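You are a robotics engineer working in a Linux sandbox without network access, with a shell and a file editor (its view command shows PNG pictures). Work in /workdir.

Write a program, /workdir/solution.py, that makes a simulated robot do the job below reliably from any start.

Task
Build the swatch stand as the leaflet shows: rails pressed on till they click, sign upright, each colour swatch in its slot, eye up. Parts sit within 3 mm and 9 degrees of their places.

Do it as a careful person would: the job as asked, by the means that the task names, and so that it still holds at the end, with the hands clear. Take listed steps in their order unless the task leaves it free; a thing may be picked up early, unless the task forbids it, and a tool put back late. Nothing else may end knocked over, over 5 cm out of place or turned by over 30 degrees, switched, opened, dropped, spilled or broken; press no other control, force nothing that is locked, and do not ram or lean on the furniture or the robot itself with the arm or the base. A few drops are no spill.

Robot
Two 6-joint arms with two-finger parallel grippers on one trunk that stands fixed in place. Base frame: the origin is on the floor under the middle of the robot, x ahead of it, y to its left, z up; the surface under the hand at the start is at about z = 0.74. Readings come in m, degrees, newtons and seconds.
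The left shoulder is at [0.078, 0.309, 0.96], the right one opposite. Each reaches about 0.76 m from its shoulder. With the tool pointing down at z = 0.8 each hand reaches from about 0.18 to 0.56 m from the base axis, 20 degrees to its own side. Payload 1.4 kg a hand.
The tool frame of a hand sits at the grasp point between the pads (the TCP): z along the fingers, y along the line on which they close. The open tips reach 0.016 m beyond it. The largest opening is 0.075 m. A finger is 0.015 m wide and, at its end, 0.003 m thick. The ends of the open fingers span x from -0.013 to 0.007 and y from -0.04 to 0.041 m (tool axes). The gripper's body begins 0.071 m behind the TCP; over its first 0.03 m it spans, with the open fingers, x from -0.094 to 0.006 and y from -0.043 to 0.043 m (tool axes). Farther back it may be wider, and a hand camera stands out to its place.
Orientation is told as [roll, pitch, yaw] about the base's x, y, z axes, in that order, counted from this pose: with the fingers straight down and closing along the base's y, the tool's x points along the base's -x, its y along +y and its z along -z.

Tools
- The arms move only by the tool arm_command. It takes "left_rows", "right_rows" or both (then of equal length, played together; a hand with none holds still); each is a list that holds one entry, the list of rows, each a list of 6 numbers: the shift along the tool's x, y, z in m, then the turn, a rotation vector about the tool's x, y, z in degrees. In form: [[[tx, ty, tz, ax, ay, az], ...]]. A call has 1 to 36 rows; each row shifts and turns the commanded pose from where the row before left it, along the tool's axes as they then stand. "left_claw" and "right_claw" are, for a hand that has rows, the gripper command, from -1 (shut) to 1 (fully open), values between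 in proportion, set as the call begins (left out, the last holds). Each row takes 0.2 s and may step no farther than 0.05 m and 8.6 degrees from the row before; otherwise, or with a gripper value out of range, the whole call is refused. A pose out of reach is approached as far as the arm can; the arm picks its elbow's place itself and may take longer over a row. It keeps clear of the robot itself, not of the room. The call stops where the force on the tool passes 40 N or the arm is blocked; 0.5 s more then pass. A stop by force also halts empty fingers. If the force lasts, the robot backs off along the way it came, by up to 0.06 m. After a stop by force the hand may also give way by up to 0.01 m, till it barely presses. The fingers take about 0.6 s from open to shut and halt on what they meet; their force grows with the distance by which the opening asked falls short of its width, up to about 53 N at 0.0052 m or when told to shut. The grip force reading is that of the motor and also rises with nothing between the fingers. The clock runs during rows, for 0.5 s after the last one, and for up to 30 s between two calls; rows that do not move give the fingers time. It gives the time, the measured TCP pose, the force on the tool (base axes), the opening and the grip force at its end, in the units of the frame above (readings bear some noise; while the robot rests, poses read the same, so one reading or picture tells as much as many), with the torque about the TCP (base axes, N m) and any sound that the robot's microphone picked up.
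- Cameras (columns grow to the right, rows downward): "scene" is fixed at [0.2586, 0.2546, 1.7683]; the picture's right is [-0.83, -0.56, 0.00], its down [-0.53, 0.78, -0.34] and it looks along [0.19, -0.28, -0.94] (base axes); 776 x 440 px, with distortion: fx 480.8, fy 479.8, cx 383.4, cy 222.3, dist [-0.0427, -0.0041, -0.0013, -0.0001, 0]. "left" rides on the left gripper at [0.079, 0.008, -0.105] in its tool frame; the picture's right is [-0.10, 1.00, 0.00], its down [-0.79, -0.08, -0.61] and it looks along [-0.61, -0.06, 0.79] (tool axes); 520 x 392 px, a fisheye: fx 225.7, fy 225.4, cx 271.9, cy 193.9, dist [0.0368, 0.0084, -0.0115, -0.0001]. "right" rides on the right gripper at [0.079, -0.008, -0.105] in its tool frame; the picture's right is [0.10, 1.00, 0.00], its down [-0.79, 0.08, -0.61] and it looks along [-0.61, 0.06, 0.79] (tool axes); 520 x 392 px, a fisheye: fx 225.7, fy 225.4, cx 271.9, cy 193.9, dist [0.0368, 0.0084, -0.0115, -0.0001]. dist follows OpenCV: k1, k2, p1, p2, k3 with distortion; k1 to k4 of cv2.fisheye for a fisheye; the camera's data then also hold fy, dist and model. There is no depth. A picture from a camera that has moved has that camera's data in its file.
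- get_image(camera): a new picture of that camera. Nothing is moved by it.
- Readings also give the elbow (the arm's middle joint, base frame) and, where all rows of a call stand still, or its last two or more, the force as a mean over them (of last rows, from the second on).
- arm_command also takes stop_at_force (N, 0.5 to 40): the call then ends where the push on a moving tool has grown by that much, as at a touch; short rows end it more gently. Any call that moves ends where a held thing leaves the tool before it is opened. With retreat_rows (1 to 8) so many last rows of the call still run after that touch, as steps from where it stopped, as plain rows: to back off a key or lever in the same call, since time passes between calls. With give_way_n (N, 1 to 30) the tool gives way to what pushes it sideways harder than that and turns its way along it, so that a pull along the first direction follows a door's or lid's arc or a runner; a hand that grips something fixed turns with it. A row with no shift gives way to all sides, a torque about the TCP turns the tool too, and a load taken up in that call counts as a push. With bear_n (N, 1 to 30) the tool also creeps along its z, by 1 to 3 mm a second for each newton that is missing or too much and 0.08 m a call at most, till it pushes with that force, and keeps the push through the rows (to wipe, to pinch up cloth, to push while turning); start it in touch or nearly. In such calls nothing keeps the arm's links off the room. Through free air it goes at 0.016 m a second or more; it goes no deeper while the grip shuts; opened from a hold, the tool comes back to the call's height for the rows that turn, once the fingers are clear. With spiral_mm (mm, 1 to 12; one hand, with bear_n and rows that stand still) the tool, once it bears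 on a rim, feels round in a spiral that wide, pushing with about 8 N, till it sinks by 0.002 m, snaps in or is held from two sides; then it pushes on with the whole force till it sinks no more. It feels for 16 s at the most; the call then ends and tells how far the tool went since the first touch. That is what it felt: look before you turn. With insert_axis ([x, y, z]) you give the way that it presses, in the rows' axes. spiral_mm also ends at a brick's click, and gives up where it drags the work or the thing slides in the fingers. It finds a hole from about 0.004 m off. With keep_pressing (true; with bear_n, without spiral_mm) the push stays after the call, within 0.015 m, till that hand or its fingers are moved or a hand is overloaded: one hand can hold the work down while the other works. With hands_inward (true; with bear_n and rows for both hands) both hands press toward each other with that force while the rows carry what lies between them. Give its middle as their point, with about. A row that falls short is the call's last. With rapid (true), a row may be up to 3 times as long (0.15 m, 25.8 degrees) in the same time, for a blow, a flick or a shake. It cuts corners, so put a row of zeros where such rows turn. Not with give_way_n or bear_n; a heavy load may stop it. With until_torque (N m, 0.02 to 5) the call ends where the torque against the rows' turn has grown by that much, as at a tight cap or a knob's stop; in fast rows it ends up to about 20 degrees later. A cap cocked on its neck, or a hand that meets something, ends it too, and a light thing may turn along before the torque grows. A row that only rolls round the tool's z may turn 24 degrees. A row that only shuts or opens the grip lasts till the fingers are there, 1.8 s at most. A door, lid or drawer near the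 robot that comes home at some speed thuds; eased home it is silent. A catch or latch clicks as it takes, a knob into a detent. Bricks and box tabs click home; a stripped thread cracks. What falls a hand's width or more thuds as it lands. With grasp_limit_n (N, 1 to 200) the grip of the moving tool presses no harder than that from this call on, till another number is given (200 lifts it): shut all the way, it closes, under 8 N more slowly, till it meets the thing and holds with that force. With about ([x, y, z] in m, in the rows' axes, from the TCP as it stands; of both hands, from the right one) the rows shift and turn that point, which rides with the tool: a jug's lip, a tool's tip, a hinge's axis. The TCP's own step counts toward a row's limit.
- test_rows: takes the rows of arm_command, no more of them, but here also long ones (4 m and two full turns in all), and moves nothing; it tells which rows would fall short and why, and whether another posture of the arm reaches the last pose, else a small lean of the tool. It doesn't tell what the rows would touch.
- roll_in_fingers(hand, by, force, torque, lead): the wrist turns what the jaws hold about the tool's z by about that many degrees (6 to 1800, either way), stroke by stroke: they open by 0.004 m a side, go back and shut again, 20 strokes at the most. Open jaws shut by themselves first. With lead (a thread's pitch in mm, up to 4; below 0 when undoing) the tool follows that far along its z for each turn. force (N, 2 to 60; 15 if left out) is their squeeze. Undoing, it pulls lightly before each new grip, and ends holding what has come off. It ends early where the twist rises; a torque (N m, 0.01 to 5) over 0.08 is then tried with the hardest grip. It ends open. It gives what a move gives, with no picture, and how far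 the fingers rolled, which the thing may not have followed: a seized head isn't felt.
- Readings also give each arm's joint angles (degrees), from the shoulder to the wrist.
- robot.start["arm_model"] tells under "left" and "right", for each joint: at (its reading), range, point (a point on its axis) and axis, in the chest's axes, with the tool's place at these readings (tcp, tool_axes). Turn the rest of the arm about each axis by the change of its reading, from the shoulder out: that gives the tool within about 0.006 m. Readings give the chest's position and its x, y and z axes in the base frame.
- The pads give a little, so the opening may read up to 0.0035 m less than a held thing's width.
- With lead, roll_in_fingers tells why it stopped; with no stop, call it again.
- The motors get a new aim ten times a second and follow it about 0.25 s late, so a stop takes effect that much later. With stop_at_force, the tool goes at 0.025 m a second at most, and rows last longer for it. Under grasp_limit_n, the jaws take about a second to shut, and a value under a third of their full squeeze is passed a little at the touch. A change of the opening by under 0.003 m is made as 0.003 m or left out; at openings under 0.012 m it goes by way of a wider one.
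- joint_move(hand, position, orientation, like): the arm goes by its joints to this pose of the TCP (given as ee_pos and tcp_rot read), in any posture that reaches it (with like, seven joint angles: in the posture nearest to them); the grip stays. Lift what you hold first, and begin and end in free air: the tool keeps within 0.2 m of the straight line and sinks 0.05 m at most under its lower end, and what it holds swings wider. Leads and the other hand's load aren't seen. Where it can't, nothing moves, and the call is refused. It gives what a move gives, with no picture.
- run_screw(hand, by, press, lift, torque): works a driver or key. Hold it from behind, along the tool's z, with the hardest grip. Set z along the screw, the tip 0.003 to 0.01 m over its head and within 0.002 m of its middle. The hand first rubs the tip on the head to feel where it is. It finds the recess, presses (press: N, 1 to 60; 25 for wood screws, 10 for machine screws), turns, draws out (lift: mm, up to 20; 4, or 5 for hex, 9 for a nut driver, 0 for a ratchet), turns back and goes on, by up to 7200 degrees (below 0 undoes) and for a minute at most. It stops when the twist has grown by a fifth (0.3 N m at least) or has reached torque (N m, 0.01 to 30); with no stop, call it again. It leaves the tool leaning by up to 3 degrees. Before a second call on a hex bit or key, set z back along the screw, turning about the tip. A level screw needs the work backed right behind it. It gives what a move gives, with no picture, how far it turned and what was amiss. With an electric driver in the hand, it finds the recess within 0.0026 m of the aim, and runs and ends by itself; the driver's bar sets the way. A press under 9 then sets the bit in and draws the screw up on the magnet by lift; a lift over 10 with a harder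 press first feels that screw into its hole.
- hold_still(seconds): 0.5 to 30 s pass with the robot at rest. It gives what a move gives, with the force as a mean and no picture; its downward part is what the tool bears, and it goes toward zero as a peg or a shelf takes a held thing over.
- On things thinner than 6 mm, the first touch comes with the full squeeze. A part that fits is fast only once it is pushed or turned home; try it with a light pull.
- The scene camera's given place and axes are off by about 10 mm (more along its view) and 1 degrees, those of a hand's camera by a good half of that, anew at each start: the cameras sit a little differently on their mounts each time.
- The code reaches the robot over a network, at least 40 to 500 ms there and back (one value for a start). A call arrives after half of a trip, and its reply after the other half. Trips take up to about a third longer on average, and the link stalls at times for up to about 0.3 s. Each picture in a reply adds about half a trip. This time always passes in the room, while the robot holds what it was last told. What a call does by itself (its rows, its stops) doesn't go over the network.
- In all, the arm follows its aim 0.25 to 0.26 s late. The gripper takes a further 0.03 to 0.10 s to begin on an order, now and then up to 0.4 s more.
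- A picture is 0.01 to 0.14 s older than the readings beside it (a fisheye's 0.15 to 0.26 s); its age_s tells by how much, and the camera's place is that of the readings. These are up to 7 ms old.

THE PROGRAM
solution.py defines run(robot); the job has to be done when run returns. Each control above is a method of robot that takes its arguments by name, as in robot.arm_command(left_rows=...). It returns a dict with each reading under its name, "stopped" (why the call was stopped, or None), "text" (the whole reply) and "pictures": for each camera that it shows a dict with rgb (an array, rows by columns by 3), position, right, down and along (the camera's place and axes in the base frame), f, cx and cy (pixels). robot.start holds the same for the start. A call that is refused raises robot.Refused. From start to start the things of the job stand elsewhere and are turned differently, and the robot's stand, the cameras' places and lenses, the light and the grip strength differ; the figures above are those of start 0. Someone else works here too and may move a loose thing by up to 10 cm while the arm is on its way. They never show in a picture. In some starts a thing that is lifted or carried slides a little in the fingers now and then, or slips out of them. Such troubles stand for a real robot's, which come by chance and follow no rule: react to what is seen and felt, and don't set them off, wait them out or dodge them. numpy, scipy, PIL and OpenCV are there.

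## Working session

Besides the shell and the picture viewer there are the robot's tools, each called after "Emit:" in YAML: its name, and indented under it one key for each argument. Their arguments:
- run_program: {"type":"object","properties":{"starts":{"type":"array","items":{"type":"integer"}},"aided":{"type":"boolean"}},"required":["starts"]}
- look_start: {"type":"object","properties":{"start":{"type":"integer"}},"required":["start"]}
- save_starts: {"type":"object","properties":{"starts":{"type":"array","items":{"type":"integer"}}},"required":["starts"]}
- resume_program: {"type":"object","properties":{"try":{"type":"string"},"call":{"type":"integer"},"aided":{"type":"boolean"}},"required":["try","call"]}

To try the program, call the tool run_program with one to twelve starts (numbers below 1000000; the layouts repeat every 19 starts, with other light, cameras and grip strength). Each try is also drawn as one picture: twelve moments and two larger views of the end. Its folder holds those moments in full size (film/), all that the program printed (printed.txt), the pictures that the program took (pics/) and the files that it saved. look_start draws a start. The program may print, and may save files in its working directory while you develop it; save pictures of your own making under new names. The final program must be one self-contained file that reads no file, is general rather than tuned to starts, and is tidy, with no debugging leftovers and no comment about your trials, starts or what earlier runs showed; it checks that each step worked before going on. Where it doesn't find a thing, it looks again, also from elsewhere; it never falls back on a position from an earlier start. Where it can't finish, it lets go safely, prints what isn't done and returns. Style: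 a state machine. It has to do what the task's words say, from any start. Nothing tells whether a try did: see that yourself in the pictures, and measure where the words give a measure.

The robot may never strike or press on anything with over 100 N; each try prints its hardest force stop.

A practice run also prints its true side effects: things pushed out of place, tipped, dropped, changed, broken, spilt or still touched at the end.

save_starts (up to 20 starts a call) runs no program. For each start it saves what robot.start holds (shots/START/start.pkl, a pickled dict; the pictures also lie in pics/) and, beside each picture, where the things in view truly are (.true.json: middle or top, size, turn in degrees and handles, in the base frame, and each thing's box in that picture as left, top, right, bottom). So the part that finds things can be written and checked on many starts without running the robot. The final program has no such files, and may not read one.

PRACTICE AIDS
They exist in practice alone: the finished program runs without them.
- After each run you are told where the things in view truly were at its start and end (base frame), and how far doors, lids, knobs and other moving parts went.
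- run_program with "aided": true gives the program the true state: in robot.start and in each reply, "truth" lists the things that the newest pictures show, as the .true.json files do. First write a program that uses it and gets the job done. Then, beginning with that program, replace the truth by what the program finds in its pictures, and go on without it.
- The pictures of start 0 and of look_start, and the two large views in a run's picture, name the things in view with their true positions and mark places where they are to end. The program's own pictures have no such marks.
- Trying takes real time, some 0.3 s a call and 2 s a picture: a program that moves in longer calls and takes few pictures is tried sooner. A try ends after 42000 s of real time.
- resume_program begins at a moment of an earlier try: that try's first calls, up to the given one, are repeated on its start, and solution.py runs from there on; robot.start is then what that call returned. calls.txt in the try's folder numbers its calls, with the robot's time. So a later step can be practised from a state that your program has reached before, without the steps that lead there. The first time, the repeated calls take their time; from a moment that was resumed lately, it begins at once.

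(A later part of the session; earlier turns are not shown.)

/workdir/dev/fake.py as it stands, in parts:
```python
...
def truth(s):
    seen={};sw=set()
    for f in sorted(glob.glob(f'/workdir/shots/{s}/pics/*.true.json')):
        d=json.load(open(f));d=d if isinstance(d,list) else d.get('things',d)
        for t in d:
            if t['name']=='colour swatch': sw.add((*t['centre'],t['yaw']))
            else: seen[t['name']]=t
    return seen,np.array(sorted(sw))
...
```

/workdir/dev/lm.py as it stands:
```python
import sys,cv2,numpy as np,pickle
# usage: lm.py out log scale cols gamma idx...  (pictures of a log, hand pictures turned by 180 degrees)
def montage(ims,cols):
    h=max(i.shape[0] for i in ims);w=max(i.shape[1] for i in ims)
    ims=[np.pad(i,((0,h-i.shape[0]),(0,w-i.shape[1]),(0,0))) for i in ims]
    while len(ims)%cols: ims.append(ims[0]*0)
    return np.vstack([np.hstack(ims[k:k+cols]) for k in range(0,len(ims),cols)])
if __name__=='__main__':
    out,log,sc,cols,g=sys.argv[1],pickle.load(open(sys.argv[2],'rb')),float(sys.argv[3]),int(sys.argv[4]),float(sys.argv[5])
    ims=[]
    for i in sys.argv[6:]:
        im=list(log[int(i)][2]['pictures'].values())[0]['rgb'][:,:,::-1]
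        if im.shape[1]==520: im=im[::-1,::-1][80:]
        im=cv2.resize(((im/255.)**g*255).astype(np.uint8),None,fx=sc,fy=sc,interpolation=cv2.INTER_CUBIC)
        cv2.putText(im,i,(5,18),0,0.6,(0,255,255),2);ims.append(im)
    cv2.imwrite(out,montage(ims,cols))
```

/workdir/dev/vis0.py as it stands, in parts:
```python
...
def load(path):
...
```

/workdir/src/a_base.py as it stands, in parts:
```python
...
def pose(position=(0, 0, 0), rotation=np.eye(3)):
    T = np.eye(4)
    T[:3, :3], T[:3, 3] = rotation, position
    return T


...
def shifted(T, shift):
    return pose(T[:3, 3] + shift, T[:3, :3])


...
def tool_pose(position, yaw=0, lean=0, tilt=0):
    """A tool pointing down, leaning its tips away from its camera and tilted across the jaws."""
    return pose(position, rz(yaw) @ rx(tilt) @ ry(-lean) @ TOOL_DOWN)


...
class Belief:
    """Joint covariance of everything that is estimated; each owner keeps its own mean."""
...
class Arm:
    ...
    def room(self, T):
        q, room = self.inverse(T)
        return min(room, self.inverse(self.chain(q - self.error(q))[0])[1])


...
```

```bash
cd /workdir; cat src/b_rig.py src/c_job.py; cat dev/devw.py; cat solution.py
```

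```text
from a_base import *

# ---------------------------------------------------------------- moving and looking

TIP = 15.5
STILL = [0.0] * 6


class Trouble(Exception):
    """A step did not come out as it should."""


def between(A, B, step, turn):
    """Poses on the straight way from A to B, the last one being B."""
    shift, angle = distance(A, B)
    count = int(max(1, np.ceil(shift / step), np.ceil(angle / turn)))
    return [nudged(A, difference(A, B) * k / count) for k in range(1, count + 1)]


def row_between(A, B):
    step = inv(A) @ B
    return [*map(float, step[:3, 3] / 1000), *map(float, Rotation.from_matrix(step[:3, :3]).as_rotvec(degrees=True))]


def gripper_points(opening):
    """Points on the fingers, the gripper's body and its camera, in the tool's axes."""
    points = []
    for z in np.r_[15, 12:-61:-4]:
        rear = np.interp(-z, (-15, 24, 60), (-1.5, -38, -72))
        thick = np.interp(-z, (-15, 14, 52, 60), (2.5, 7.6, 23.4, 26))
        points += [(x, side * (opening / 2 + y), z) for x in np.linspace(rear, 7.2, int((7.2 - rear) / 4) + 2)
                   for y in (0, thick) for side in (-1, 1)]
    points += product(np.linspace(-94, 7, 9), np.linspace(-45, 45, 9), (-66,))
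    points += product(np.linspace(55, 100, 4), (-25, 0, 25), (-85,))
    return np.array(points)


def clearance(points, bodies):
    """Least distance from the points to the table and to the boxes of the bodies (below 0: inside)."""
    least = points[:, 2].min() - TABLE_Z
    for body in bodies:
        local = apply(inv(body.T), points)
        local = local[(np.maximum(body.low.min(0) - local, local - body.high.max(0)) < 12).all(1), None]
        if len(local):
            out = np.maximum(body.low - local, local - body.high)
            least = min(least, (np.linalg.norm(np.maximum(out, 0), axis=2) + np.minimum(out.max(2), 0)).min())
    return least


class Rig:
    """The robot's two arms and cameras, and the parts that have been found so far."""

    def __init__(self, robot):
        self.robot, self.belief, self.scene = robot, Belief(), []
        self.arms = [Arm(name, self.belief, robot.start) for name in ("left", "right")]
        self.reply = robot.start

    def other(self, arm):
        return self.arms[1 - self.arms.index(arm)]

    def play(self, arm, commands, opening=None, rest=1, **options):
        """Runs an arm through commanded poses. Returns whether it got to the last one."""
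        if opening is not None:
            options[arm.name + "_claw"] = float(np.clip(opening / 37.5 - 1, -1, 1))
        poses = [arm.command]
        for T in commands:
            poses += between(poses[-1], T, 48, 8.4)
        rows = [row_between(A, B) for A, B in zip(poses, poses[1:])] + [STILL] * rest
        for first in range(0, len(rows), 36):
            self.reply = self.robot.arm_command(**{arm.name + "_rows": [rows[first:first + 36]]}, **options)
            for each in self.arms:
                each.read(self.reply)
            if self.reply["stopped"] or "out of reach" in self.reply["text"]:
                arm.command, arm.heading = arm.reading, np.zeros(6)
                return False
        arm.command = poses[-1]
        return True

    def move(self, arm, *targets, pace=30, free=True, **options):
        """Takes the true tool through the targets on straight lines, leading each joint by its friction."""
        poses, commands, start = [arm.T], [], arm.joints
        for T in targets:
            poses += between(poses[-1], T, pace, pace / 5)
        joints = start
        for T in poses[1:]:
            goal = arm.aim(T)
            arm.heading = np.where(np.abs(goal - joints) > 0.04, np.sign(goal - joints), arm.heading)
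            led = np.clip(goal + arm.droop + arm.heading * arm.friction, JOINT_LOW, JOINT_HIGH)
            commands.append(arm.chain(np.maximum(led, (-180, -180, 20, -180, -180, -180)))[0])
            start, joints = joints, goal
        arrived = self.play(arm, commands, **options)
        if arrived and free:
            arm.learn_lag(arm.joints - start)
        return arrived

    def settle(self, arm, T, within=1.0, tries=3):
        """Repeats a move until the readings are at its goal."""
        for _ in range(tries):
            shift, angle = distance(arm.T, T)
            if shift < within and angle < within / 2:
                return
            self.move(arm, T)

    def grip(self, arm, opening, **options):
        self.play(arm, [], opening, rest=1, **options)

    def look(self, arm):
        return View(arm, self.robot.get_image(camera=arm.name)["pictures"][arm.name], self.scene)

    def see(self, view, body, need=0.4):
        return fit(view, [body], lambda: Marks.on_bodies(view, [body], self.scene), need) >= need
from b_rig import *

# ---------------------------------------------------------------- the job

LEAN = 20
WORK_X, WORK_YAW = 335, 180
ON_LEVEL = spread((5, 5, 0.3), (0.1, 0.1, 3))
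PUSHED = spread((1.5, 1.5, 0), (0, 0, 0.6))


class Job(Rig):
    def __init__(self, robot):
        super().__init__(robot)
        self.plinth = make_plinth(self.belief)
        self.trays = {arm: make_tray(self.belief) for arm in self.arms}

    def park(self, arm):
        self.move(arm, tool_pose((330, 340 * arm.side, 930), 0, 10))

    def calibrate(self):
        for arm in self.arms:
            self.move(arm, tool_pose((310, 330 * arm.side, 900), 0, 0), opening=75)
            for opening in (75, 30):
                self.grip(arm, opening)
                view = self.look(arm)
                fit(view, [arm], lambda: Marks.on_fingers(view), 0.4)
        return self.find_trays

    def find_trays(self):
        for arm, tray in self.trays.items():
            self.move(arm, tool_pose((430, 300 * arm.side, 970), 0, 15), opening=75)
            poses = [pose((545, 305 * arm.side, TABLE_Z), rz(yaw)) for yaw in range(-15, 16, 3)]
            if not hunt(self.look(arm), tray, [tray], poses, grid(100, 160, 5, 5), ON_LEVEL, 0.85, bonus=swatch_contrast):
                raise Trouble("tray not found")
            self.scene.append(tray)
            for spot, yaw, lean in (((-30, 0, 200), 0, 15), ((-20, 10, 150), 70, 10), ((-20, -10, 150), -70, 10)):
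                self.move(arm, tool_pose(apply(tray.T, spot), yaw, lean))
                self.see(self.look(arm), tray)
            self.park(arm)
        return self.find_plinth

    def middle(self):
        return np.mean([tray.T[1, 3] for tray in self.trays.values()])

    def find_plinth(self):
        for arm in self.arms:
            self.move(arm, tool_pose((460, self.middle() + 70 * arm.side, 950), -25 * arm.side, 25))
            view = self.look(arm)
            self.see(view, self.trays[arm])
            if self.plinth not in self.scene:
                poses = [pose((470, self.middle(), TABLE_Z), rz(yaw)) for yaw in range(0, 360, 6)]
                if hunt(view, self.plinth, self.scene + [self.plinth], poses, grid(170, 130, 8, 8), ON_LEVEL, 0.55, blur=3):
                    self.scene.append(self.plinth)
            else:
                self.see(view, self.plinth)
            self.park(arm)
        return self.draw_plinth

    def work_pose(self):
        rim = np.array([(x, y, 6) for x in np.linspace(-105, 105, 15) for y in (-92, 92)], float)
        for y in np.linspace(0, self.middle(), 12):
            T = pose((WORK_X, y, TABLE_Z), rz(WORK_YAW))
            if all(np.maximum(*(np.abs(apply(inv(tray.T) @ T, rim))[:, :2] - (127.5, 135)).T).min() > 15 for tray in self.trays.values()):
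                break
        return T

    def plinth_way(self):
        start, goal = self.plinth.T, self.work_pose()
        turn = wrap(WORK_YAW - yaw_of(start))
        if abs(turn) < 15 and start[0, 3] < WORK_X + 30:
            return between(start, goal, 10, 3)
        open_place = pose((WORK_X, self.middle(), TABLE_Z), start[:3, :3])
        turned = pose(open_place[:3, 3], goal[:3, :3])
        return between(start, open_place, 10, 5) + between(open_place, turned, 10, 5) + between(turned, goal, 10, 5)

    def draw_plinth(self):
        shift, angle = distance(self.plinth.T, self.work_pose())
        if shift < 14 and angle < 7:
            return None
        way, plans = self.plinth_way(), []
        for arm, x, yaw, lean, tilt in product(self.arms, (0, -35, 35, -70, 70), (0, 180), (LEAN, 5, 35), (0, -8, 8, -16, 16, -24, 24)):
            grasp = tool_pose((x, RIDGE_Y, SLAB + 3 + TIP + 0.25 * abs(tilt)), yaw, lean, tilt)
            room = min(arm.room(self.plinth.T @ grasp), arm.room(shifted(self.plinth.T @ grasp, 30 * UP)))
            if room < 5:
                continue
            steps = next((k for k, T in enumerate(way) if arm.room(T @ grasp) < 8 or tilt and T[0, 3] < WORK_X + 60), len(way))
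            if steps:
                plans.append((min(steps, 25) + 0.3 * steps + 5 * (steps == len(way)) - abs(tilt) - abs(x) / 20 - abs(lean - LEAN) / 10 + min(room, 20) / 10, steps, arm, grasp))
        if not plans:
            raise Trouble("the plinth is out of reach")
        _, steps, arm, grasp = max(plans, key=lambda plan: plan[0])
        self.note("plan", arm.name, steps, len(way), grasp[:3, 3], grasp[:3, 2])
        back = pose((0, 0, -70))
        self.move(arm, shifted(self.plinth.T @ grasp @ back, 25 * UP), opening=40)
        for height in (25, 0):
            self.see(self.look(arm), self.plinth)
            self.move(arm, shifted(self.plinth.T @ grasp, height * UP), pace=15)
        self.settle(arm, self.plinth.T @ grasp, 1.5, 2)
        self.see(self.look(arm), self.plinth)
        self.grip(arm, 0)
        held = inv(self.plinth.T) @ arm.T
        held[1, 3] = RIDGE_Y
        self.move(arm, *[shifted(T @ held, UP) for T in way[:steps]], pace=15, free=False)
        at = arm.T @ inv(held)
        self.plinth.put(None, pose((*at[:2, 3], TABLE_Z), rz(yaw_of(at))), ON_LEVEL)
        self.grip(arm, 40)
        self.move(arm, shifted(arm.T, 60 * UP))
        self.see(self.look(arm), self.plinth)
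        self.park(arm)
        return self.draw_plinth

    def note(self, *words):
        pass

    def run(self, state=None):
        state = state or self.calibrate
        while state:
            state = self.step(state)

    def step(self, state):
        return state()
"""development wrapper: logs calls, fits and checkpoints"""
import sys,os,time,pickle,json,traceback,glob
os.environ['OMP_NUM_THREADS']=os.environ['OPENBLAS_NUM_THREADS']='1'
sys.path[:0]=['/workdir/src','/workdir/dev']
import a_base,b_rig,c_job
from c_job import *
cv2.setNumThreads(1)
np.set_printoptions(precision=1,suppress=True,linewidth=220)
N=[0];LAST=[None];JOB=[None];IM={}
def say(*a):
    with open('say.txt','a') as f: print(*[round(float(x),2) if isinstance(x,(float,np.floating)) else x for x in a],file=f)
class Proxy:
    def __init__(s,robot): s.robot=robot;s.start=robot.start;s.Refused=robot.Refused
    def __getattr__(s,name):
        def f(**kw):
            r=getattr(s.robot,name)(**kw);N[0]+=1;LAST[0]=r
            rec={k:v for k,v in r.items() if k!='pictures'}
            if 'pictures' in r and r['pictures']:
                rec['pictures']={c:{**p,'rgb':cv2.imencode('.jpg',p['rgb'],[1,97,cv2.IMWRITE_JPEG_SAMPLING_FACTOR,cv2.IMWRITE_JPEG_SAMPLING_FACTOR_444])[1]} for c,p in r['pictures'].items()}
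            with open('calls.pk','ab') as g: pickle.dump((N[0],name,kw,rec),g)
            return r
        return f
def overlay(view,marks,tag,q):
    n=getattr(view,'n',N[0])
    with open('marks.pk','ab') as g: pickle.dump((n,tag,q,marks.pixels.astype(np.float32),marks.agreement(marks.pixels).astype(np.float16) if len(marks) else []),g)
_fit=a_base.fit;_hunt=a_base.hunt;depth=[0]
def fit(view,frames,mk,need):
    rel=[inv(view.arm.T)@f.T for f in frames];R=view.arm.T[:3,:3]
    q=_fit(view,frames,mk,need)
    if not depth[0]:
        for f,A in zip(frames,rel):
            d=difference(A,inv(view.arm.T)@f.T);m=mk();say('   see',getattr(view,'n',N[0]),f.name,q,'OK' if q>=need else 'FAIL',len(m),'d',R@d[:3],np.degrees(R@d[3:]))
        overlay(view,m,frames[0].name,q)
    return q
def hunt(view,body,scene,*a,**k):
    depth[0]+=1
    try: q=_hunt(view,body,scene,*a,**k)
    finally: depth[0]-=1
    say('   hunt',N[0],body.name,q,body.T[:3,3],yaw_of(body.T))
    if q: overlay(view,Marks.on_bodies(view,[body],scene),body.name,q)
    return q
for m in(a_base,b_rig,c_job): m.fit=fit;m.hunt=hunt
class Dev(Job):
    def note(s,*a): say('  #',*a)
    def look(s,arm):
        v=super().look(arm);v.n=N[0];s.truth=LAST[0].get('truth');return v
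    def play(s,arm,commands,opening=None,rest=1,**o):
        s.q0=arm.joints;ok=super().play(arm,commands,opening,rest,**o);r=s.reply
        ex=[l for l in r['text'].split('\n') if l.strip() and not any(l.startswith(k) for k in('time_s','left_','right_','chest','left joints','right joints'))]
        if not getattr(s,'inmove',0) or ex or not ok: say('  ',N[0],arm.name[0],'play',o or '',arm.T[:3,3],'F',r[arm.name+'_force'],'op',arm.opening,r['stopped'] or '',ex or '')
        return ok
    def move(s,arm,*T,**o):
        s.inmove=1;dr,fr=arm.droop.copy(),arm.friction.copy()
        for t in T:
            if arm.room(t)<0: say('   !! unreachable',t[:3,3],arm.inverse(t))
        ok=super().move(arm,*T,**o);s.inmove=0;d=difference(T[-1],arm.T)
        with open('moves.pk','ab') as g: pickle.dump(dict(n=N[0],h=arm.name,q0=s.q0,q=arm.joints,goal=arm.aim(T[-1]),cmd=arm.inverse(arm.command)[0],head=arm.heading,droop=dr,fr=fr,ok=ok,o=o,held=bool(arm.held),mean=arm.mean),g)
        say('  ',N[0],arm.name[0],'to',T[-1][:3,3],'err',d[:3],np.degrees(d[3:]),'F',np.round(s.reply[arm.name+'_force']),'op',arm.opening)
        return ok
    def step(s,state):
        rb=s.robot;s.robot=None;rp=s.reply;s.reply={k:v for k,v in rp.items() if k!='pictures'}
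        c=s.__class__;s.__class__=Dev;pickle.dump((s,state.__name__),open(f'ck_{N[0]:04d}_{state.__name__}.pk','wb'));s.robot=rb;s.__class__=c
        say('==',N[0],state.__name__,'t',s.reply['time_s'],'cpu',time.process_time())
        return super().step(state)
def resume(robot):
    """the checkpoint whose clock matches robot.start, if any"""
    if not os.path.exists('/workdir/dev/resume.txt'): return None
    for f in open('/workdir/dev/resume.txt').read().split():
        for g in glob.glob('/workdir/runs/'+f):
            s,name=pickle.load(open(g,'rb'))
            if robot.start.get('time_s',1)>0:
                N[0]=int(os.path.basename(g).split('_')[1]);return s,name
def run(robot,cls=Dev,first=None):
    p=Proxy(robot);got=resume(robot)
    if got: s,name=got;s.__class__=cls;s.robot=p;state=getattr(s,first or name)
    else: s=cls(p);state=None
    try: s.run(state)
    except Exception: say(traceback.format_exc());print(traceback.format_exc()[-400:])
    for a in s.arms: say(a.name,'off',np.degrees(a.mean[:6]),'sag',np.degrees(a.mean[6:12]),'fr',a.friction,'mount',a.camera.mean[:3,3])
    say('end',N[0],'t',s.reply['time_s'],'cpu',time.process_time(),'plinth',s.plinth.T[:3,3],yaw_of(s.plinth.T))
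import sys;sys.path.insert(0,'/workdir/dev')
import devw
from devw import *
class X(Dev):
    def find_trays(s):
        for arm,tray in s.trays.items():
            s.move(arm, tool_pose((430, 300 * arm.side, 970), 0, 15), opening=75)
            poses = [pose((545, 305 * arm.side, TABLE_Z), rz(yaw)) for yaw in range(-15, 16, 3)]
            hunt(s.look(arm), tray, [tray], poses, grid(100, 160, 5, 5), ON_LEVEL, 0.85, bonus=swatch_contrast)
            s.scene.append(tray)
            s.move(arm,tool_pose(apply(tray.T,(-40,0,115)),10,12));s.see(s.look(arm),tray)
            q=arm.inverse(arm.command)[0];out=[];t=np.arange(40)
            for k in t:
                d=np.array([1 if (k+ph)%per<per/2 else -1 for ph,per in((4,16),(2,14),(7,16),(3,18),(12,16),(1,18))])*np.array([.25,.25,.3,.4,.4,.4])
                q=q+d;s.play(arm,[arm.chain(q)[0]],rest=1);arm.belief.loosen(arm.block[12:],np.radians([.3]*6))
                v=s.look(arm);ok=s.see(v,tray);out.append((q,arm.joints,inv(tray.T)@arm.T,ok))
            pickle.dump((out,tray.T),open(arm.name+'.pk','wb'))
            s.park(arm)
def run(robot): devw.run(robot,X)
```

```bash
cd /workdir; sed -n 300,380p src/a_base.py; cat dev/pv.py dev/rp.py dev/fake.py; cat runs/006_start7/say.txt | head -80
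```

```text
    def __init__(self, belief, name):
        super().__init__(belief)
        self.name, self.known = name, False
        self.low, self.high, self.colour = np.zeros((3, 0, 3))
        self.points, self.tangents = np.zeros((2, 0, 3))
        self.holes = np.zeros((0, 5))

    def box(self, low, high, colour, edges="tvb"):
        """Adds a box with its top (t), vertical (v) and bottom (b) edges."""
        self.low, self.high = np.vstack([self.low, low]), np.vstack([self.high, high])
        self.colour = np.vstack([self.colour, COLOURS[colour]])
        corners = [(low[0], low[1]), (high[0], low[1]), (high[0], high[1]), (low[0], high[1])]
        for a, b in zip(corners, corners[1:] + corners[:1]):
            ends = dict(t=((*a, high[2]), (*b, high[2])), b=((*a, low[2]), (*b, low[2])),
                        v=((*a, low[2]), (*a, high[2])))
            for kind in edges:
                self.edge(*ends[kind])

    def hole(self, x, y, z, half_x, half_y):
        self.holes = np.vstack([self.holes, (x, y, z, half_x, half_y)])
        corners = [(x + i * half_x, y + j * half_y, z) for i, j in ((-1, -1), (1, -1), (1, 1), (-1, 1))]
        for a, b in zip(corners, corners[1:] + corners[:1]):
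            self.edge(a, b)

    def edge(self, a, b, step=2.0, trim=1.5):
        run = np.subtract(b, a, dtype=float)
        length = np.linalg.norm(run)
        count = max(1, round((length - 2 * trim) / step))
        along = trim + (np.arange(count) + 0.5) / count * (length - 2 * trim)
        self.points = np.vstack([self.points, a + along[:, None] * run / length])
        self.tangents = np.vstack([self.tangents, np.tile(run * step / length, (count, 1))])


def make_plinth(belief):
    body = Body(belief, "plinth")
    body.box((-105, -92, 0), (105, 92, SLAB), "plinth", "tb")
    body.box((-95, RIDGE_Y - 9, SLAB), (95, RIDGE_Y + 9, RIDGE_TOP), "plinth", "tv")
    body.hole(0, RIDGE_Y, RIDGE_TOP, 86, 2.6)
    for x, y in product((-TENON_X, TENON_X), RAIL_Y.values()):
        body.box((x - 5.2, y - 2.1, SLAB), (x + 5.2, y + 2.1, TENON_TOP), "steel", "t")
    return body


def make_tray(belief):
    body = Body(belief, "tray")
    body.box((-127.5, -135, 0), (127.5, 135, TRAY_FLOOR), "tray", "b")
    for side in (-1, 1):
        body.box((126 * side - 1.5, -135, TRAY_FLOOR), (126 * side + 1.5, 135, 12), "tray", "tb")
        body.box((-127.5, 133.5 * side - 1.5, TRAY_FLOOR), (127.5, 133.5 * side + 1.5, 12), "tray", "tb")
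    for x in {x for x, _ in TRAY_PLACES}:
        body.box((x - 7, -105, TRAY_FLOOR), (x + 7, 105, STRIP_TOP), "tray")
    return body


def make_rail(belief, name):
    body = Body(belief, name + " rail")
    body.height = RAIL_HEIGHT[name]
    body.box((-99, -11, 0), (99, 11, body.height), "wood")
    for x in SLOT_X:
        body.hole(x, 0, body.height, 15.6, 2.65)
    for x in (-TENON_X, TENON_X):
        body.hole(x, 0, body.height, 5.9, 2.5)
    return body


def make_swatch(belief):
    body = Body(belief, "swatch")
    body.height = 50
    body.box((-15, -2, 3.2), (15, 2, 46.8), "grey")
    body.box((-11.8, -2, 0), (11.8, 2, 50), "grey", "tb")
    return body


def make_sign(belief):
    body = Body(belief, "sign")
    body.height = 128
    body.box((-85, -2, 0), (85, 2, 128), "sign")
    return body


"""pv.py run scale cols idx... : logged pictures with fit marks, turned by 180 degrees -> v/a.png ; idx may be n, n:x0,y0,x1,y1 ; -n = no marks"""
import sys,pickle,cv2,numpy as np,glob,os
from lm import montage
def recs(p):
    out=[]
    if os.path.exists(p):
      with open(p,'rb') as f:
        while 1:
            try: out.append(pickle.load(f))
            except EOFError: break
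    return out
def folder(r): return sorted(glob.glob(f'/workdir/runs/{r}'))[-1]
def pics(d):
    return {n:{c:{**p,'rgb':p['rgb']} for c,p in r['pictures'].items()} for n,_,_,r in recs(d+'/calls.pk') if 'pictures' in r}
if __name__=='__main__':
    sc,cols=float(sys.argv[2]),int(sys.argv[3]);ims=[];crop=(40,20,480,280);d=None
    for a in [sys.argv[1]]+sys.argv[4:]:
        if 'start' in a: d=folder(a);P=pics(d);M=recs(d+'/marks.pk');continue
        if ',' in a: crop=tuple(map(int,a.split(',')));continue
        n=abs(int(a));p=list(P[n].values())[0];im=cv2.imdecode(p['rgb'],1)[:,:,::-1]
        im=cv2.resize(((im/255.)**.85*255).astype(np.uint8),None,fx=sc,fy=sc,interpolation=cv2.INTER_CUBIC);t=str(n)
        for k,tag,q,px,ag in M:
            if k==n and a[0]!='-':
                t+=f' {tag[:8]} {q:.2f}'
                for u,g in zip(px,ag): cv2.circle(im,tuple(((u+.5)*sc*16-8).astype(int)),int(6+3*sc),(0,255,0) if g>.4 else (0,0,255),-1,cv2.LINE_AA,4)
        x0,y0,x1,y1=[int(c*sc) for c in crop];im=np.ascontiguousarray(im[y0:y1,x0:x1][::-1,::-1]);cv2.putText(im,t,(5,16),0,.5,(0,255,255),1);ims.append(im)
    cv2.imwrite('/workdir/v/a.png',montage(ims,cols))
"""replay helpers"""
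from pv import *
sys.path.insert(0,'/workdir/src');from c_job import *
import devw;sys.modules['wrap']=devw
np.set_printoptions(precision=2,suppress=True,linewidth=200)
def ck(d,n=None):
    fs=sorted(glob.glob(d+'/ck_*'));fs=[f for f in fs if n is None or int(os.path.basename(f).split('_')[1])<=n];f=fs[-1]
    return pickle.load(open(f,'rb'))[0],int(os.path.basename(f).split('_')[1])
def picture(r,name): p=r['pictures'][name];return {**p,'rgb':cv2.imdecode(p['rgb'],1)}
"""kinematic stand-in for smoke tests: fake.py layout [max_calls]"""
import sys,os,pickle,json,glob,runpy,shutil;sys.path[:0]=['/workdir/src','/workdir/dev']
os.environ['OMP_NUM_THREADS']=os.environ['OPENBLAS_NUM_THREADS']='1'
from b_rig import *
CS={1:'grey blue purple yellow teal orange'.split(),-1:'red brown green black white pink'.split()}
def truth(s):
    seen={};sw=set()
    for f in sorted(glob.glob(f'/workdir/shots/{s}/pics/*.true.json')):
        d=json.load(open(f));d=d if isinstance(d,list) else d.get('things',d)
        for t in d:
            if t['name']=='colour swatch': sw.add((*t['centre'],t['yaw']))
            else: seen[t['name']]=t
    return seen,np.array(sorted(sw))
class Fake:
    class Refused(Exception): pass
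    def __init__(s,n,limit):
        st=pickle.load(open(f'/workdir/shots/{n}/start.pkl','rb'));s.start=s.r=st;s.B=B=Belief();s.arms={h:Arm(h,B,st) for h in('left','right')};s.n=0;s.limit=limit
        seen,sw=truth(n);s.bodies=[];z=np.zeros(6)
        def add(b,T,par=None): b.put(par,T,z);s.bodies.append(b);return b
        t=seen['swatch stand plinth'];s.pl=add(make_plinth(B),pose((*np.array(t['centre'][:2])*1000,740),rz(t['yaw'])))
        for g in(1,-1):
            w=sw[sw[:,1]*g>0];R=rz(w[0,3]+90);tr=add(make_tray(B),pose(np.r_[w[:,:2].mean(0)*1000,740]+R@(55,0,0),R))
            for c,(x,y) in zip(CS[g],TRAY_PLACES): b=add(make_swatch(B),tr.T@pose((x,y,4),rz(-90)));b.colour[:]=COLOURS[c]
            if g<0: add(make_sign(B),tr.T@pose((100,0,4),rz(-90)));tr.box((92,-100,4),(108,100,17),'tray')
            else: add(make_rail(B,'high'),tr.T@(pose((95,0,4),rz(-90)) if n!=1 else pose((55,-16,15),rz(85)@rx(90))))
        for k in('low','middle'):
            t=seen[k+' rail'];b=make_rail(B,k);T=pose((*np.array(t['centre'][:2])*1000,744),rz(t['yaw']))
            add(b,T if t['tilt']<20 else T@pose((0,b.height/2,11),rx(90)))
        for a in s.arms.values(): a.mean=np.zeros(18);a.cmd=a.reading;a.op=75
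    def reply(s,stopped=None,text=''):
        r=dict(s.r,stopped=stopped,text=text,time_s=s.n*1.);r.pop('pictures',None)
        for h,a in s.arms.items():
            r[h+'_ee_pos']=a.cmd[:3,3]/1000;r[h+'_tcp_rot']=Rotation.from_matrix(a.cmd[:3,:3]@TOOL_DOWN).as_euler('xyz',degrees=True);r[h+'_opening']=a.op/1000;a.read(r)
        s.r=r;s.n+=1
        if s.n>s.limit: raise RuntimeError('call limit')
        return r
    def hold_still(s,seconds): return s.reply()
    def floor(s,b):
        """lowest height at which a held body may have its origin"""
        p=apply(inv(s.pl.T),b.T[:3,3])
        if abs(p[0])>105 or abs(p[1])>92: return 743.9 if b.T[0,3]>400 else 740
        if 'rail' in b.name: return 752
        if b.name=='sign': return 752
        if b.name=='swatch': k=min(RAIL_Y,key=lambda k:abs(RAIL_Y[k]-p[1]));return 752+RAIL_HEIGHT[k]-12
        return 0
    def arm_command(s,**kw):
        text=''
        for h,a in s.arms.items():
            if h+'_rows' not in kw: continue
            rows=kw[h+'_rows'][0];assert 0<len(rows)<=36
            if h+'_claw' in kw:
                op=37.5*(kw[h+'_claw']+1)
                if a.held and op>a.op+1:
                    b=a.held;a.held=None
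                    if b.parent is a: b.put(None,b.T,np.zeros(6))
                    if b is s.pl: b.mean=pose((*b.T[:2,3],740),rz(yaw_of(b.T)))
                if not a.held:
                    tip=apply(a.T,(2,0,13.5))
                    for b in s.bodies:
                        p=apply(inv(b.T),tip);ins=((p>b.low-1)&(p<b.high+1)).all(1)
                        if b.name!='tray' and ins.any():
                            w=(b.high-b.low)[ins][-1][np.abs(b.T[:3,:3].T@a.T[:3,1]).argmax()]
                            if op<w<=a.op+1:
                                a.held=b;a.op=w;L=inv(a.T)@b.T
                                if b is not s.pl:
                                    k=np.abs(L[1,:3]).argmax();v=L[:3,k]*np.sign(L[1,k]);c=apply(L,(b.low.min(0)+b.high.max(0))/2)
                                    L=pose((0,0,0),Rotation.align_vectors([(0,1,0)],[v])[0].as_matrix())@shifted(L,-c);L=shifted(L,c*(1,0,1))
                                b.put(a,L,np.zeros(6));break
                    if not a.held: a.op=op
            for r in rows:
                assert np.linalg.norm(r[:3])<=.05 and np.linalg.norm(r[3:])<=8.6,r
                a.cmd=a.cmd@pose(np.array(r[:3])*1000,Rotation.from_rotvec(r[3:],degrees=True).as_matrix())
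                if a.inverse(a.cmd)[1]<-.5: text='out of reach'
            s.reply();s.n-=1
            if a.held:
                if 'bear_n' in kw: a.cmd=shifted(a.cmd,-30*UP);s.reply();s.n-=1
                a.cmd=shifted(a.cmd,UP*max(0,s.floor(a.held)-a.held.T[2,3]))
        return s.reply(None,text)
    def get_image(s,camera):
        a=s.arms[camera];p=dict(s.start['pictures'][camera]);v=View(a,p,[]);px=np.mgrid[0:520,0:260].reshape(2,-1).T.astype(float);R=v.rays(px);eye=a.camera.T[:3,3]
        d,c=cast(s.bodies,eye,R);im=np.zeros((392,520,3),np.uint8);im[:260]=np.clip(c,0,255).reshape(520,260,3).transpose(1,0,2)
        for side in(-1,1):
            for o in(np.vstack([FINGER_OUTER,FINGER_ROOT[:3],FINGER_TIP]),np.vstack([FINGER_ROOT[2:0:-1],FINGER_ROOT[3:],FINGER_INNER])):
                o=np.linspace(o,np.roll(o,-1,0),5,axis=1).reshape(-1,3);cv2.fillPoly(im,[(v.project(v.finger(o,side),a.camera.mean)*16).astype(np.int32)],(70,70,72),cv2.LINE_8,4)
        p['rgb']=cv2.GaussianBlur(im,(0,0),.8);s.n+=1
        return dict(stopped=None,text='',pictures={camera:p})
if __name__=='__main__':
    d=f'/workdir/runs/fake_start{sys.argv[1]}';shutil.rmtree(d,ignore_errors=True);os.makedirs(d);os.chdir(d)
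    f=Fake(int(sys.argv[1]),int(sys.argv[2]) if len(sys.argv)>2 else 3000);runpy.run_path('/workdir/solution.py')['run'](f);print('calls',f.n)
== 0 calibrate t 0.0 cpu 0.3
   1 l to [310. 330. 900.] err [ 0.4 -3.  -3.1] [-0.5  0.4  0.1] F [3. 1. 2.] op 74.9
   2 l play  [309.6 326.7 896.6] F [-0.5, 0.8, 1.9] op 74.9  
   see 3 left 0.67 OK 128 d [0. 0. 0.] [0. 0. 0.]
   4 l play  [309.8 326.2 896.1] F [0.1, 0.1, 0.8] op 30.1  
   see 5 left 0.61 OK 128 d [0. 0. 0.] [0. 0. 0.]
   6 r to [ 310. -330.  900.] err [ 0.1  5.8 -3.4] [ 0.4  0.3 -0. ] F [ 0. -1.  1.] op 74.9
   7 r play  [ 310.  -324.2  896.6] F [-1.1, 0.1, 1.0] op 74.9  
   see 8 right 0.76 OK 128 d [0. 0. 0.] [0. 0. 0.]
   9 r play  [ 310.3 -323.8  895.7] F [0.7, 0.2, 0.7] op 30.1  
   see 10 right 0.71 OK 128 d [0. 0. 0.] [0. 0. 0.]
== 10 find_trays t 8.3 cpu 0.45
   11 l to [430. 300. 970.] err [-1.2  0.3  3. ] [0.6 0.3 0.1] F [-4.  0. -2.] op 74.9
   hunt 12 tray 1.34 [571.3 306.2 740. ] 0.7
   13 l to [541.1 305.9 940. ] err [1.1 7.6 1.2] [ 0.4 -0.3  1. ] F [-4. -1. -1.] op 74.9
   see 14 tray 0.75 OK 679 d [ 0.4  4.4 -0.3] [-0.1 -0.2  0.3]
   15 l to [549.8 316.8 890. ] err [-0.1  2.6 -0.6] [-0.1  0.2  0.2] F [-3. -1. -1.] op 74.9
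   see 16 tray 0.51 OK 593 d [ 3.1 -1.2  5.5] [-0.2 -0.9 -0.1]
   17 l to [549.8 296.5 889.9] err [-1.3 -6.   2.6] [-0.6 -0.2 -1.2] F [12.  2.  2.] op 74.9
   see 18 tray 0.68 OK 525 d [-2.  -0.6 -1.3] [-0.1  0.3 -0.4]
   19 l to [330. 340. 930.] err [-2.1  1.  -0.7] [0.1 0.  0.5] F [ 2. -1. -4.] op 74.9
   20 r to [ 430. -300.  970.] err [-0.3 -3.8  0.9] [-0.6  0.2 -0.3] F [-6.  0. -4.] op 74.9
   hunt 21 tray 1.29 [ 567.1 -268.   740. ] -3.63
   22 r to [ 537.3 -266.   940. ] err [-0.2 -1.4  3. ] [-0.5 -0.2  0.7] F [-4. -1. -1.] op 74.9
   see 23 tray 0.7 OK 615 d [0.1 6.1 3.5] [-0.1 -0.   0.1]
   24 r to [ 550.6 -255.8  890. ] err [-0.   2.   1.8] [ 0.7 -0.3  0.4] F [-6. -0. -1.] op 74.9
   see 25 tray 0.54 OK 588 d [-1.4  1.2  0.4] [0.1 0.2 0.1]
   26 r to [ 550.7 -275.8  890. ] err [-3.2 -6.7  1.3] [-0.5  0.6 -1. ] F [3. 0. 0.] op 74.9
   see 27 tray 0.57 OK 620 d [ 1.5 -1.4  1.1] [-0.4 -0.2 -0.2]
   28 r to [ 330. -340.  930.] err [ 1.5  0.5 -0.9] [-0.2 -0.  -0.2] F [ 0.  0. -3.] op 74.9
== 28 find_plinth t 43.0 cpu 2.68
   29 l to [460.   90.5 950. ] err [-1.3 -0.8  0.1] [ 0.3  0.  -0.6] F [-2.  1. -1.] op 74.9
   see 30 tray 0.67 OK 139 d [-6.5 -2.9 -3.7] [-0.7  0.3 -0.1]
   hunt 30 plinth 0.92 [527.5   4.2 739.7] -105.68
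   31 l to [330. 340. 930.] err [ 0.8 -2.5 -2.9] [-0.6 -0.1  0.1] F [ 1. -2.  0.] op 74.9
   32 r to [460.  -47.7 950. ] err [ 0.1  4.2 -0.1] [-0.1 -0.2  0.6] F [-3. -4.  0.] op 74.9
   see 33 tray 0.62 OK 140 d [-2.2  0.7 -1.5] [ 0.3  0.1 -0.1]
   see 33 plinth 0.62 OK 403 d [20.5  1.6 -2.2] [-0.1  0.   0.8]
   34 r to [ 330. -340.  930.] err [-2.7 -1.3 -0.6] [ 0.2 -0.3 -0.3] F [ 2.  0. -0.] op 74.9
== 34 draw_plinth t 56.3 cpu 4.03
  # plan right 14 41 [35.  78.3 32.5] [-0.6  0.1 -0.8]
   35 r to [590.2 -73.2 853.5] err [ 0.1  1.5 -1.8] [0.4 0.  0.4] F [-5. -2.  1.] op 40.0
   see 36 plinth 0.86 OK 368 d [ 1.3 11.7  2.5] [ 0.4 -0.3  0.1]
   37 r to [607.8 -34.2 796.7] err [-1.7  7.1  1.4] [ 0.3  0.2 -0.2] F [-3. -3.  0.] op 40.0
   see 38 plinth 0.81 OK 335 d [0.5 6.8 3.2] [ 0.3 -0.4 -0.2]
   39 r to [608.1 -33.4 771.8] err [2.5 3.9 0.7] [ 0.3 -0.8  0.3] F [-5. -2.  1.] op 40.0
   40 r to [608.1 -33.4 771.8] err [ 2.4 -0.4  0.7] [ 0.3 -0.5 -0.1] F [ 4.  2. -1.] op 40.0
   41 r to [608.1 -33.4 771.8] err [-2.5  1.1  1.4] [-0.   0.1  0.2] F [-0. -1. -1.] op 40.0
   see 42 plinth 0.79 OK 295 d [0.8 2.8 2.7] [ 0.4 -0.2 -0. ]
   43 r play  [606.4 -34.6 772.1] F [5.2, 1.6, 0.1] op 18.2  
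   44 r play  [503.5 -26.1 770.9] F [-0.4, -0.2, 0.2] op 0.0 stopped in row 12 (right hand): the held thing left the tool; the commanded pose is now the measured one ['stopped in row 12 (right hand): the held thing left the tool; the commanded pose is now the measured one']
   44 r to [470.5 -26.2 773.4] err [33.   0.1 -2.5] [-0.9 -1.1 -0.8] F [-0. -0.  0.] op 0.0
   45 r play  [509.5 -26.5 773.8] F [1.2, -0.7, -0.5] op 40.0  
   46 r to [509.5 -26.5 833.8] err [ 0.5 -0.9 -0.1] [-0.2  0.5 -0. ] F [-0. -0. -0.] op 40.0
   see 47 plinth 0.29 FAIL 378 d [0. 0. 0.] [0. 0. 0.]
   48 r to [ 330. -340.  930.] err [-0.8 -3.3 -0.4] [-0.  -0.1 -0.5] F [-2.  2. -4.] op 40.0
== 48 draw_plinth t 76.4 cpu 4.59
  # plan right 31 31 [ 0.  78.3 30.5] [-0.3  0.  -0.9]
   49 r to [507.3 -13.9 861.3] err [-2.   2.5  0.6] [0.2 0.3 0.3] F [-4. -2.  0.] op 40.0
   see 50 plinth 0.29 FAIL 404 d [0. 0. 0.] [0. 0. 0.]
   51 r to [513.3   9.3 795.5] err [-0.   2.8  0.8] [ 0.4 -0.3  0.2] F [-0. -0.  1.] op 40.0
   see 52 plinth 0.1 FAIL 318 d [0. 0. 0.] [0. 0. 0.]
   53 r to [513.3   9.3 770.5] err [-1.3 -1.   0.1] [-0.1 -0.  -0.4] F [-12.  -8.   1.] op 40.0
   54 r to [513.3   9.3 770.5] err [-1.  -0.1  0.3] [-0.1  0.3 -0.1] F [-3. -3. -0.] op 40.0
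   see 55 plinth 0.05 FAIL 302 d [0. 0. 0.] [0. 0. 0.]
   56 r play  [511.    9.8 770.8] F [1.8, 1.4, 1.8] op 0.0  
   58 r to [334.9 -78.3 771.8] err [ 1.   1.9 -0.5] [-0.3 -0.1  0. ] F [ 1.  2. -2.] op 0.0
   59 r play  [336.3 -76.9 771.3] F [0.1, 1.8, -0.3] op 40.0  
   60 r to [336.3 -76.9 831.3] err [ 2.6  1.1 -0.6] [-0.2  0.3  0.1] F [ 0.  1. -0.] op 40.0
   see 61 plinth 0.01 FAIL 328 d [0. 0. 0.] [0. 0. 0.]
   62 r to [ 330. -340.  930.] err [ 0.3 -0.  -1.2] [-0.2  0.2  0.2] F [-7.  0. -4.] op 40.0
== 62 draw_plinth t 102.1 cpu 5.35
left off [-0.2  1.  -1.8  2.3 -2.  -1.3] sag [0.  1.  0.5 2.  2.1 0. ] fr [0.3 0.3 0.1 0.6 0.4 0.5] mount [  84.     9.8 -113.2]
right off [-1.  -1.1  0.2 -0.5  1.5  0. ] sag [ 0.   1.5  3.2  9.9  0.  -0.3] fr [0.1 0.4 0.1 0.1 0.3 0.3] mount [  75.3   -2.4 -101.9]
end 62 t 102.1 cpu 5.36 plinth [336.1   1.7 740. ] -179.99
```

View /workdir/start0/pics/000_scene.png

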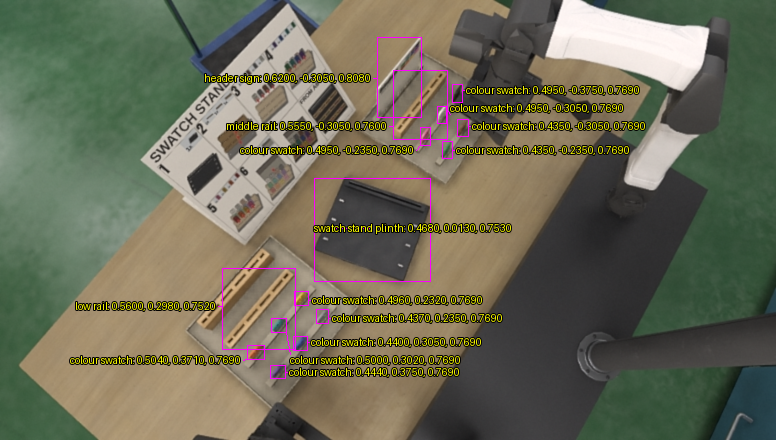

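```bash
cd /workdir; sed -n 380,392p src/a_base.py; python3 dev/pv.py 006_start7 1.6 2 12 14 16 18 30 33
```

```text
# ---------------------------------------------------------------- vision

OPPONENT = np.array([[1 / 3, 1 / 3, 1 / 3], [1.5, -1.5, 0], [0.9, 0.9, -1.8]], np.float32)
FINGER_OUTER = np.array([[7.2, 2.6, 13.6], [7.15, 5.35, -1], [7.25, 7.64, -14.2], [7.3, 15.9, -34], [7.3, 23.4, -52]])
FINGER_INNER = np.array([[-37.55, 1.58, -24], [-23.5, 0.5, -9], [-12.4, 0.05, 4], [-1.4, 0.17, 15]])
FINGER_TIP = np.array([[7.6, 0.9, 12.2], [7.4, 1.7, 12.85]])
FINGER_ROOT = np.array([[7.3, 27, -60], [7.3, 0, -60], [7.3, 0, 14], [-70, 4, -58]])


def camera_pose(picture):
    U, _, V = np.linalg.svd(np.array([picture["right"], picture["down"], picture["along"]]).T)
    return pose(1000 * np.array(picture["position"]), U @ V)
```

View /workdir/v/a.png

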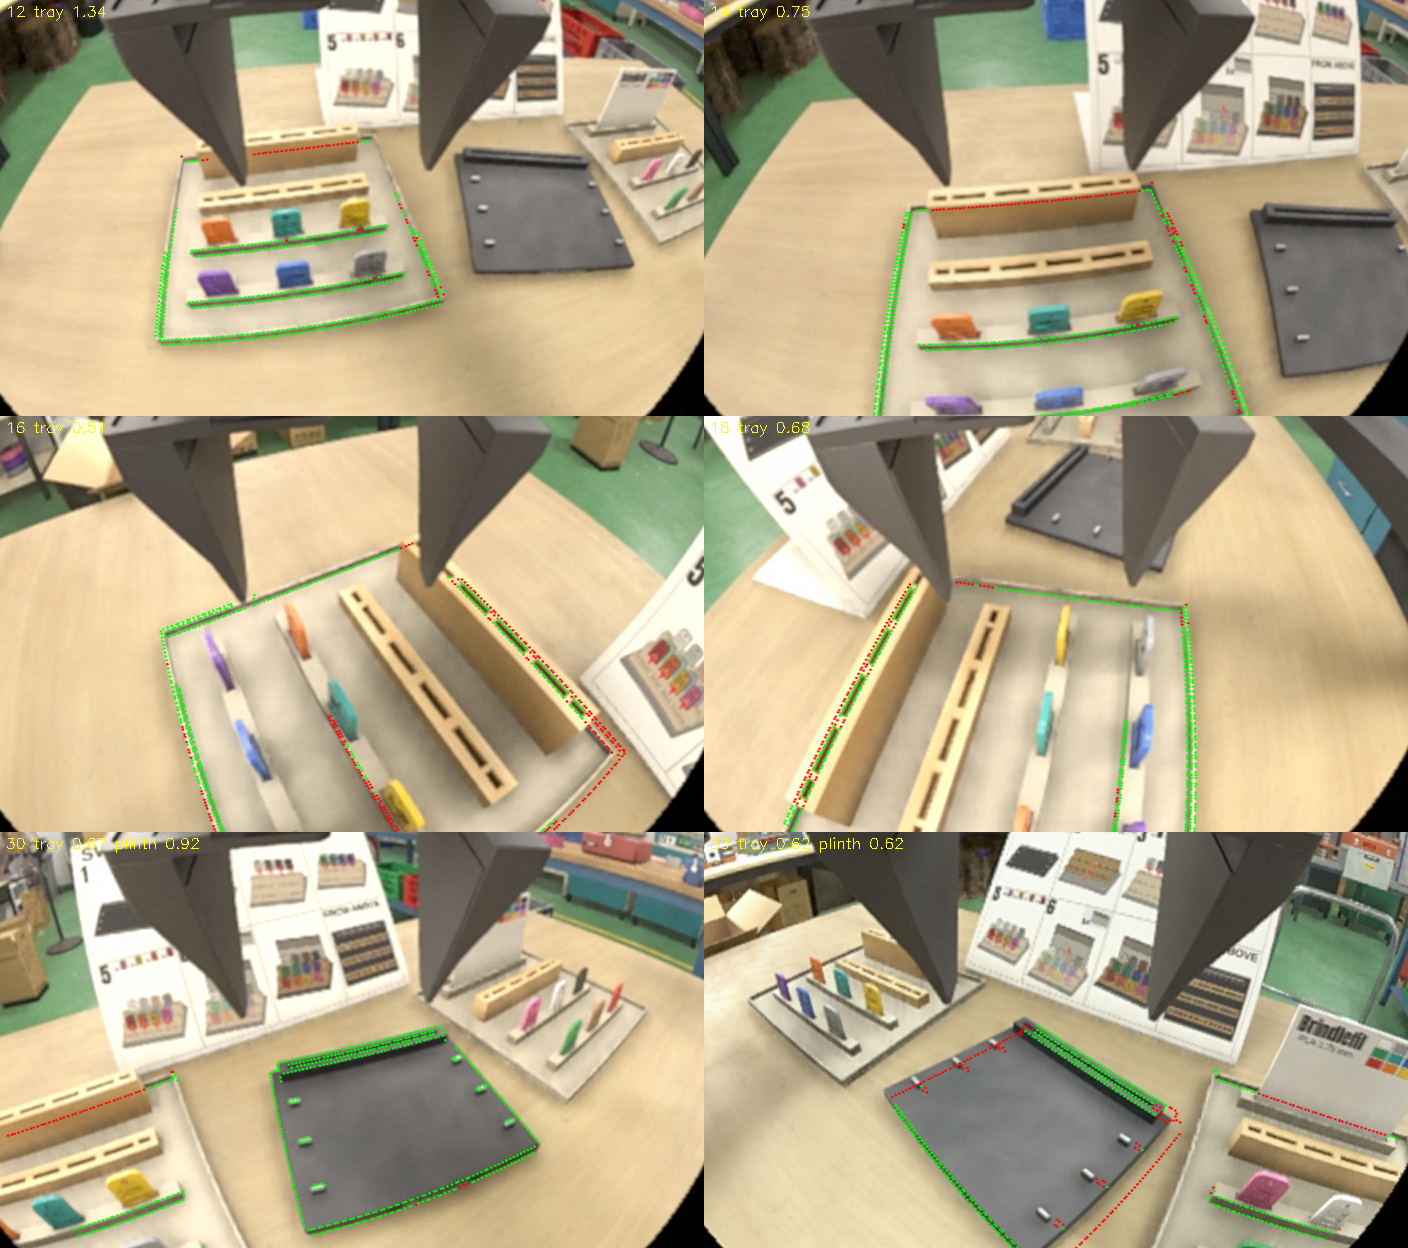

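```bash
cd /workdir; cat > dev/q1.py <<'E'
from fake import *
np.set_printoptions(precision=1,suppress=True,linewidth=200)
for n in range(19):
    seen,sw=truth(n);ti=[];
    for f in sorted(glob.glob(f'/workdir/shots/{n}/pics/*.true.json')):
        d=json.load(open(f));d=d if isinstance(d,list) else d.get('things',d)
        ti+=[t['tilt'] for t in d if t['name']=='colour swatch']
    s=seen.get('header sign');print(n,'sw z',set(sw[:,2]),'tilt',max(ti),'sign',s and (s['centre'],s['yaw']),[(k[:3],np.round(np.array(v['centre'])*1000).astype(int).tolist(),round(v['yaw']),round(v['tilt'])) for k,v in seen.items() if 'rail' in k])
st=pickle.load(open('/workdir/shots/0/start.pkl','rb'));B=Belief();a=Arm('right',B,st);a.mean[:]=0
for X in (620,670):
  S=pose((X,-305,744),rz(-90))
  for name,(x,z) in dict(top=(0,124),topL=(-70,124),topR=(70,124),sideL=(-80,100),sideR=(80,100)).items():
    out=[]
    for yaw in(0,180):
      for lean in(-60,-40,-20,0,20,40,60,80):
        t=[t for t in sorted(range(-40,41,2),key=abs) if a.room(S@tool_pose((x,0,z),yaw,lean,t))>3 and a.room(shifted(S@tool_pose((x,0,z),yaw,lean,t),20*UP))>3]
        out.append(t[0] if t else 99)
    print(X,name,out)
E
python3 dev/q1.py; python3 dev/pv.py 006_start7 2.4 2 40,20,480,230 -21 -23 -25 -27
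```

```text
0 sw z {np.float64(0.769)} tilt 0 sign ([0.62, -0.305, 0.808], -90.0) [('low', [560, 298, 752], -93, 0), ('mid', [555, -305, 760], -90, 0)]
1 sw z {np.float64(0.769)} tilt 0 sign ([0.621, -0.255, 0.808], -91.0) [('low', [563, 349, 752], -93, 0), ('mid', [556, -253, 760], -91, 0)]
2 sw z {np.float64(0.769)} tilt 0 sign ([0.62, -0.255, 0.808], -90.0) [('low', [555, 355, 752], -90, 0), ('mid', [555, -255, 760], -90, 0)]
3 sw z {np.float64(0.769)} tilt 0 sign ([0.62, -0.255, 0.808], -90.0) [('low', [513, 376, 752], 90, 0), ('mid', [555, -255, 760], -90, 0)]
4 sw z {np.float64(0.769)} tilt 0 sign ([0.67, -0.205, 0.808], -90.0) [('low', [623, 383, 752], -90, 0), ('mid', [615, -215, 755], 77, 90)]
5 sw z {np.float64(0.769)} tilt 0 sign ([0.62, -0.255, 0.808], -90.0) [('low', [563, 363, 752], -89, 0), ('mid', [555, -255, 760], -90, 0)]
6 sw z {np.float64(0.769)} tilt 0 sign ([0.627, -0.267, 0.808], -93.0) [('low', [555, 355, 752], -90, 0), ('mid', [562, -263, 760], -93, 0)]
7 sw z {np.float64(0.769)} tilt 0 sign ([0.67, -0.255, 0.808], -90.0) [('low', [609, 339, 752], -87, 0), ('mid', [605, -255, 760], -90, 0)]
8 sw z {np.float64(0.769)} tilt 0 sign ([0.67, -0.255, 0.808], -90.0) [('low', [608, 337, 752], -93, 0), ('mid', [578, -245, 755], 88, 90)]
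9 sw z {np.float64(0.769)} tilt 0 sign ([0.67, -0.355, 0.808], -90.0) [('low', [605, 230, 752], 99, 0), ('mid', [605, -355, 760], -90, 0)]
10 sw z {np.float64(0.769)} tilt 0 sign ([0.62, -0.255, 0.808], -90.0) [('low', [555, 355, 752], -90, 0), ('mid', [555, -255, 760], -90, 0)]
11 sw z {np.float64(0.769)} tilt 0 sign ([0.62, -0.255, 0.808], -90.0) [('low', [563, 358, 752], 83, 0), ('mid', [532, -276, 755], -94, 90)]
12 sw z {np.float64(0.769)} tilt 0 sign ([0.67, -0.355, 0.808], -90.0) [('low', [605, 255, 752], -90, 0), ('mid', [613, -364, 755], 73, 90)]
13 sw z {np.float64(0.769)} tilt 0 sign ([0.625, -0.217, 0.808], -93.0) [('low', [555, 405, 752], -90, 0), ('mid', [560, -214, 760], -93, 0)]
14 sw z {np.float64(0.769)} tilt 0 sign ([0.62, -0.355, 0.808], -90.0) [('low', [565, 252, 752], -92, 0), ('mid', [555, -355, 760], -90, 0)]
15 sw z {np.float64(0.769)} tilt 0 sign ([0.62, -0.305, 0.808], -90.0) [('low', [555, 305, 752], -90, 0), ('mid', [555, -305, 760], -90, 0)]
16 sw z {np.float64(0.769)} tilt 0 sign ([0.67, -0.255, 0.808], -90.0) [('low', [615, 352, 752], -87, 0), ('mid', [605, -255, 760], -90, 0)]
17 sw z {np.float64(0.769)} tilt 0 sign ([0.62, -0.305, 0.808], -90.0) [('low', [562, 295, 752], -91, 0), ('mid', [524, -301, 755], 92, 90)]
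18 sw z {np.float64(0.769)} tilt 0 sign ([0.62, -0.305, 0.808], -90.0) [('low', [561, 283, 752], -91, 0), ('mid', [546, -331, 755], -88, 90)]
620 top [99, 26, 18, 14, 14, 16, 99, 99, 99, -24, -16, -14, -14, -18, 99, 99]
620 topL [32, 18, 14, 14, 16, 22, 99, 99, 99, -36, -22, -16, -14, -14, -18, 99]
620 topR [99, 38, 24, 16, 14, 14, 16, 99, -30, -16, -14, -14, -16, -24, 99, 99]
620 sideL [28, 16, 12, 12, 16, 22, 99, 99, 99, -36, -22, -16, -12, -12, -16, 99]
620 sideR [99, 38, 22, 16, 12, 12, 14, 99, -26, -14, -12, -12, -16, -22, 99, 99]
670 top [99, 99, 30, 26, 26, 28, 40, 99, 99, -40, -30, -26, -26, -30, 99, 99]
670 topL [99, 34, 26, 26, 28, 34, 99, 99, 99, 99, -36, -28, -26, -26, -32, 99]
670 topR [99, 99, 36, 28, 26, 26, 32, 99, 99, -34, -26, -26, -28, -36, 99, 99]
670 sideL [99, 32, 26, 24, 26, 34, 99, 99, 99, 99, -34, -26, -24, -24, -30, 99]
670 sideR [99, 99, 36, 28, 24, 24, 28, 99, 99, -32, -24, -24, -26, -34, 99, 99]
```

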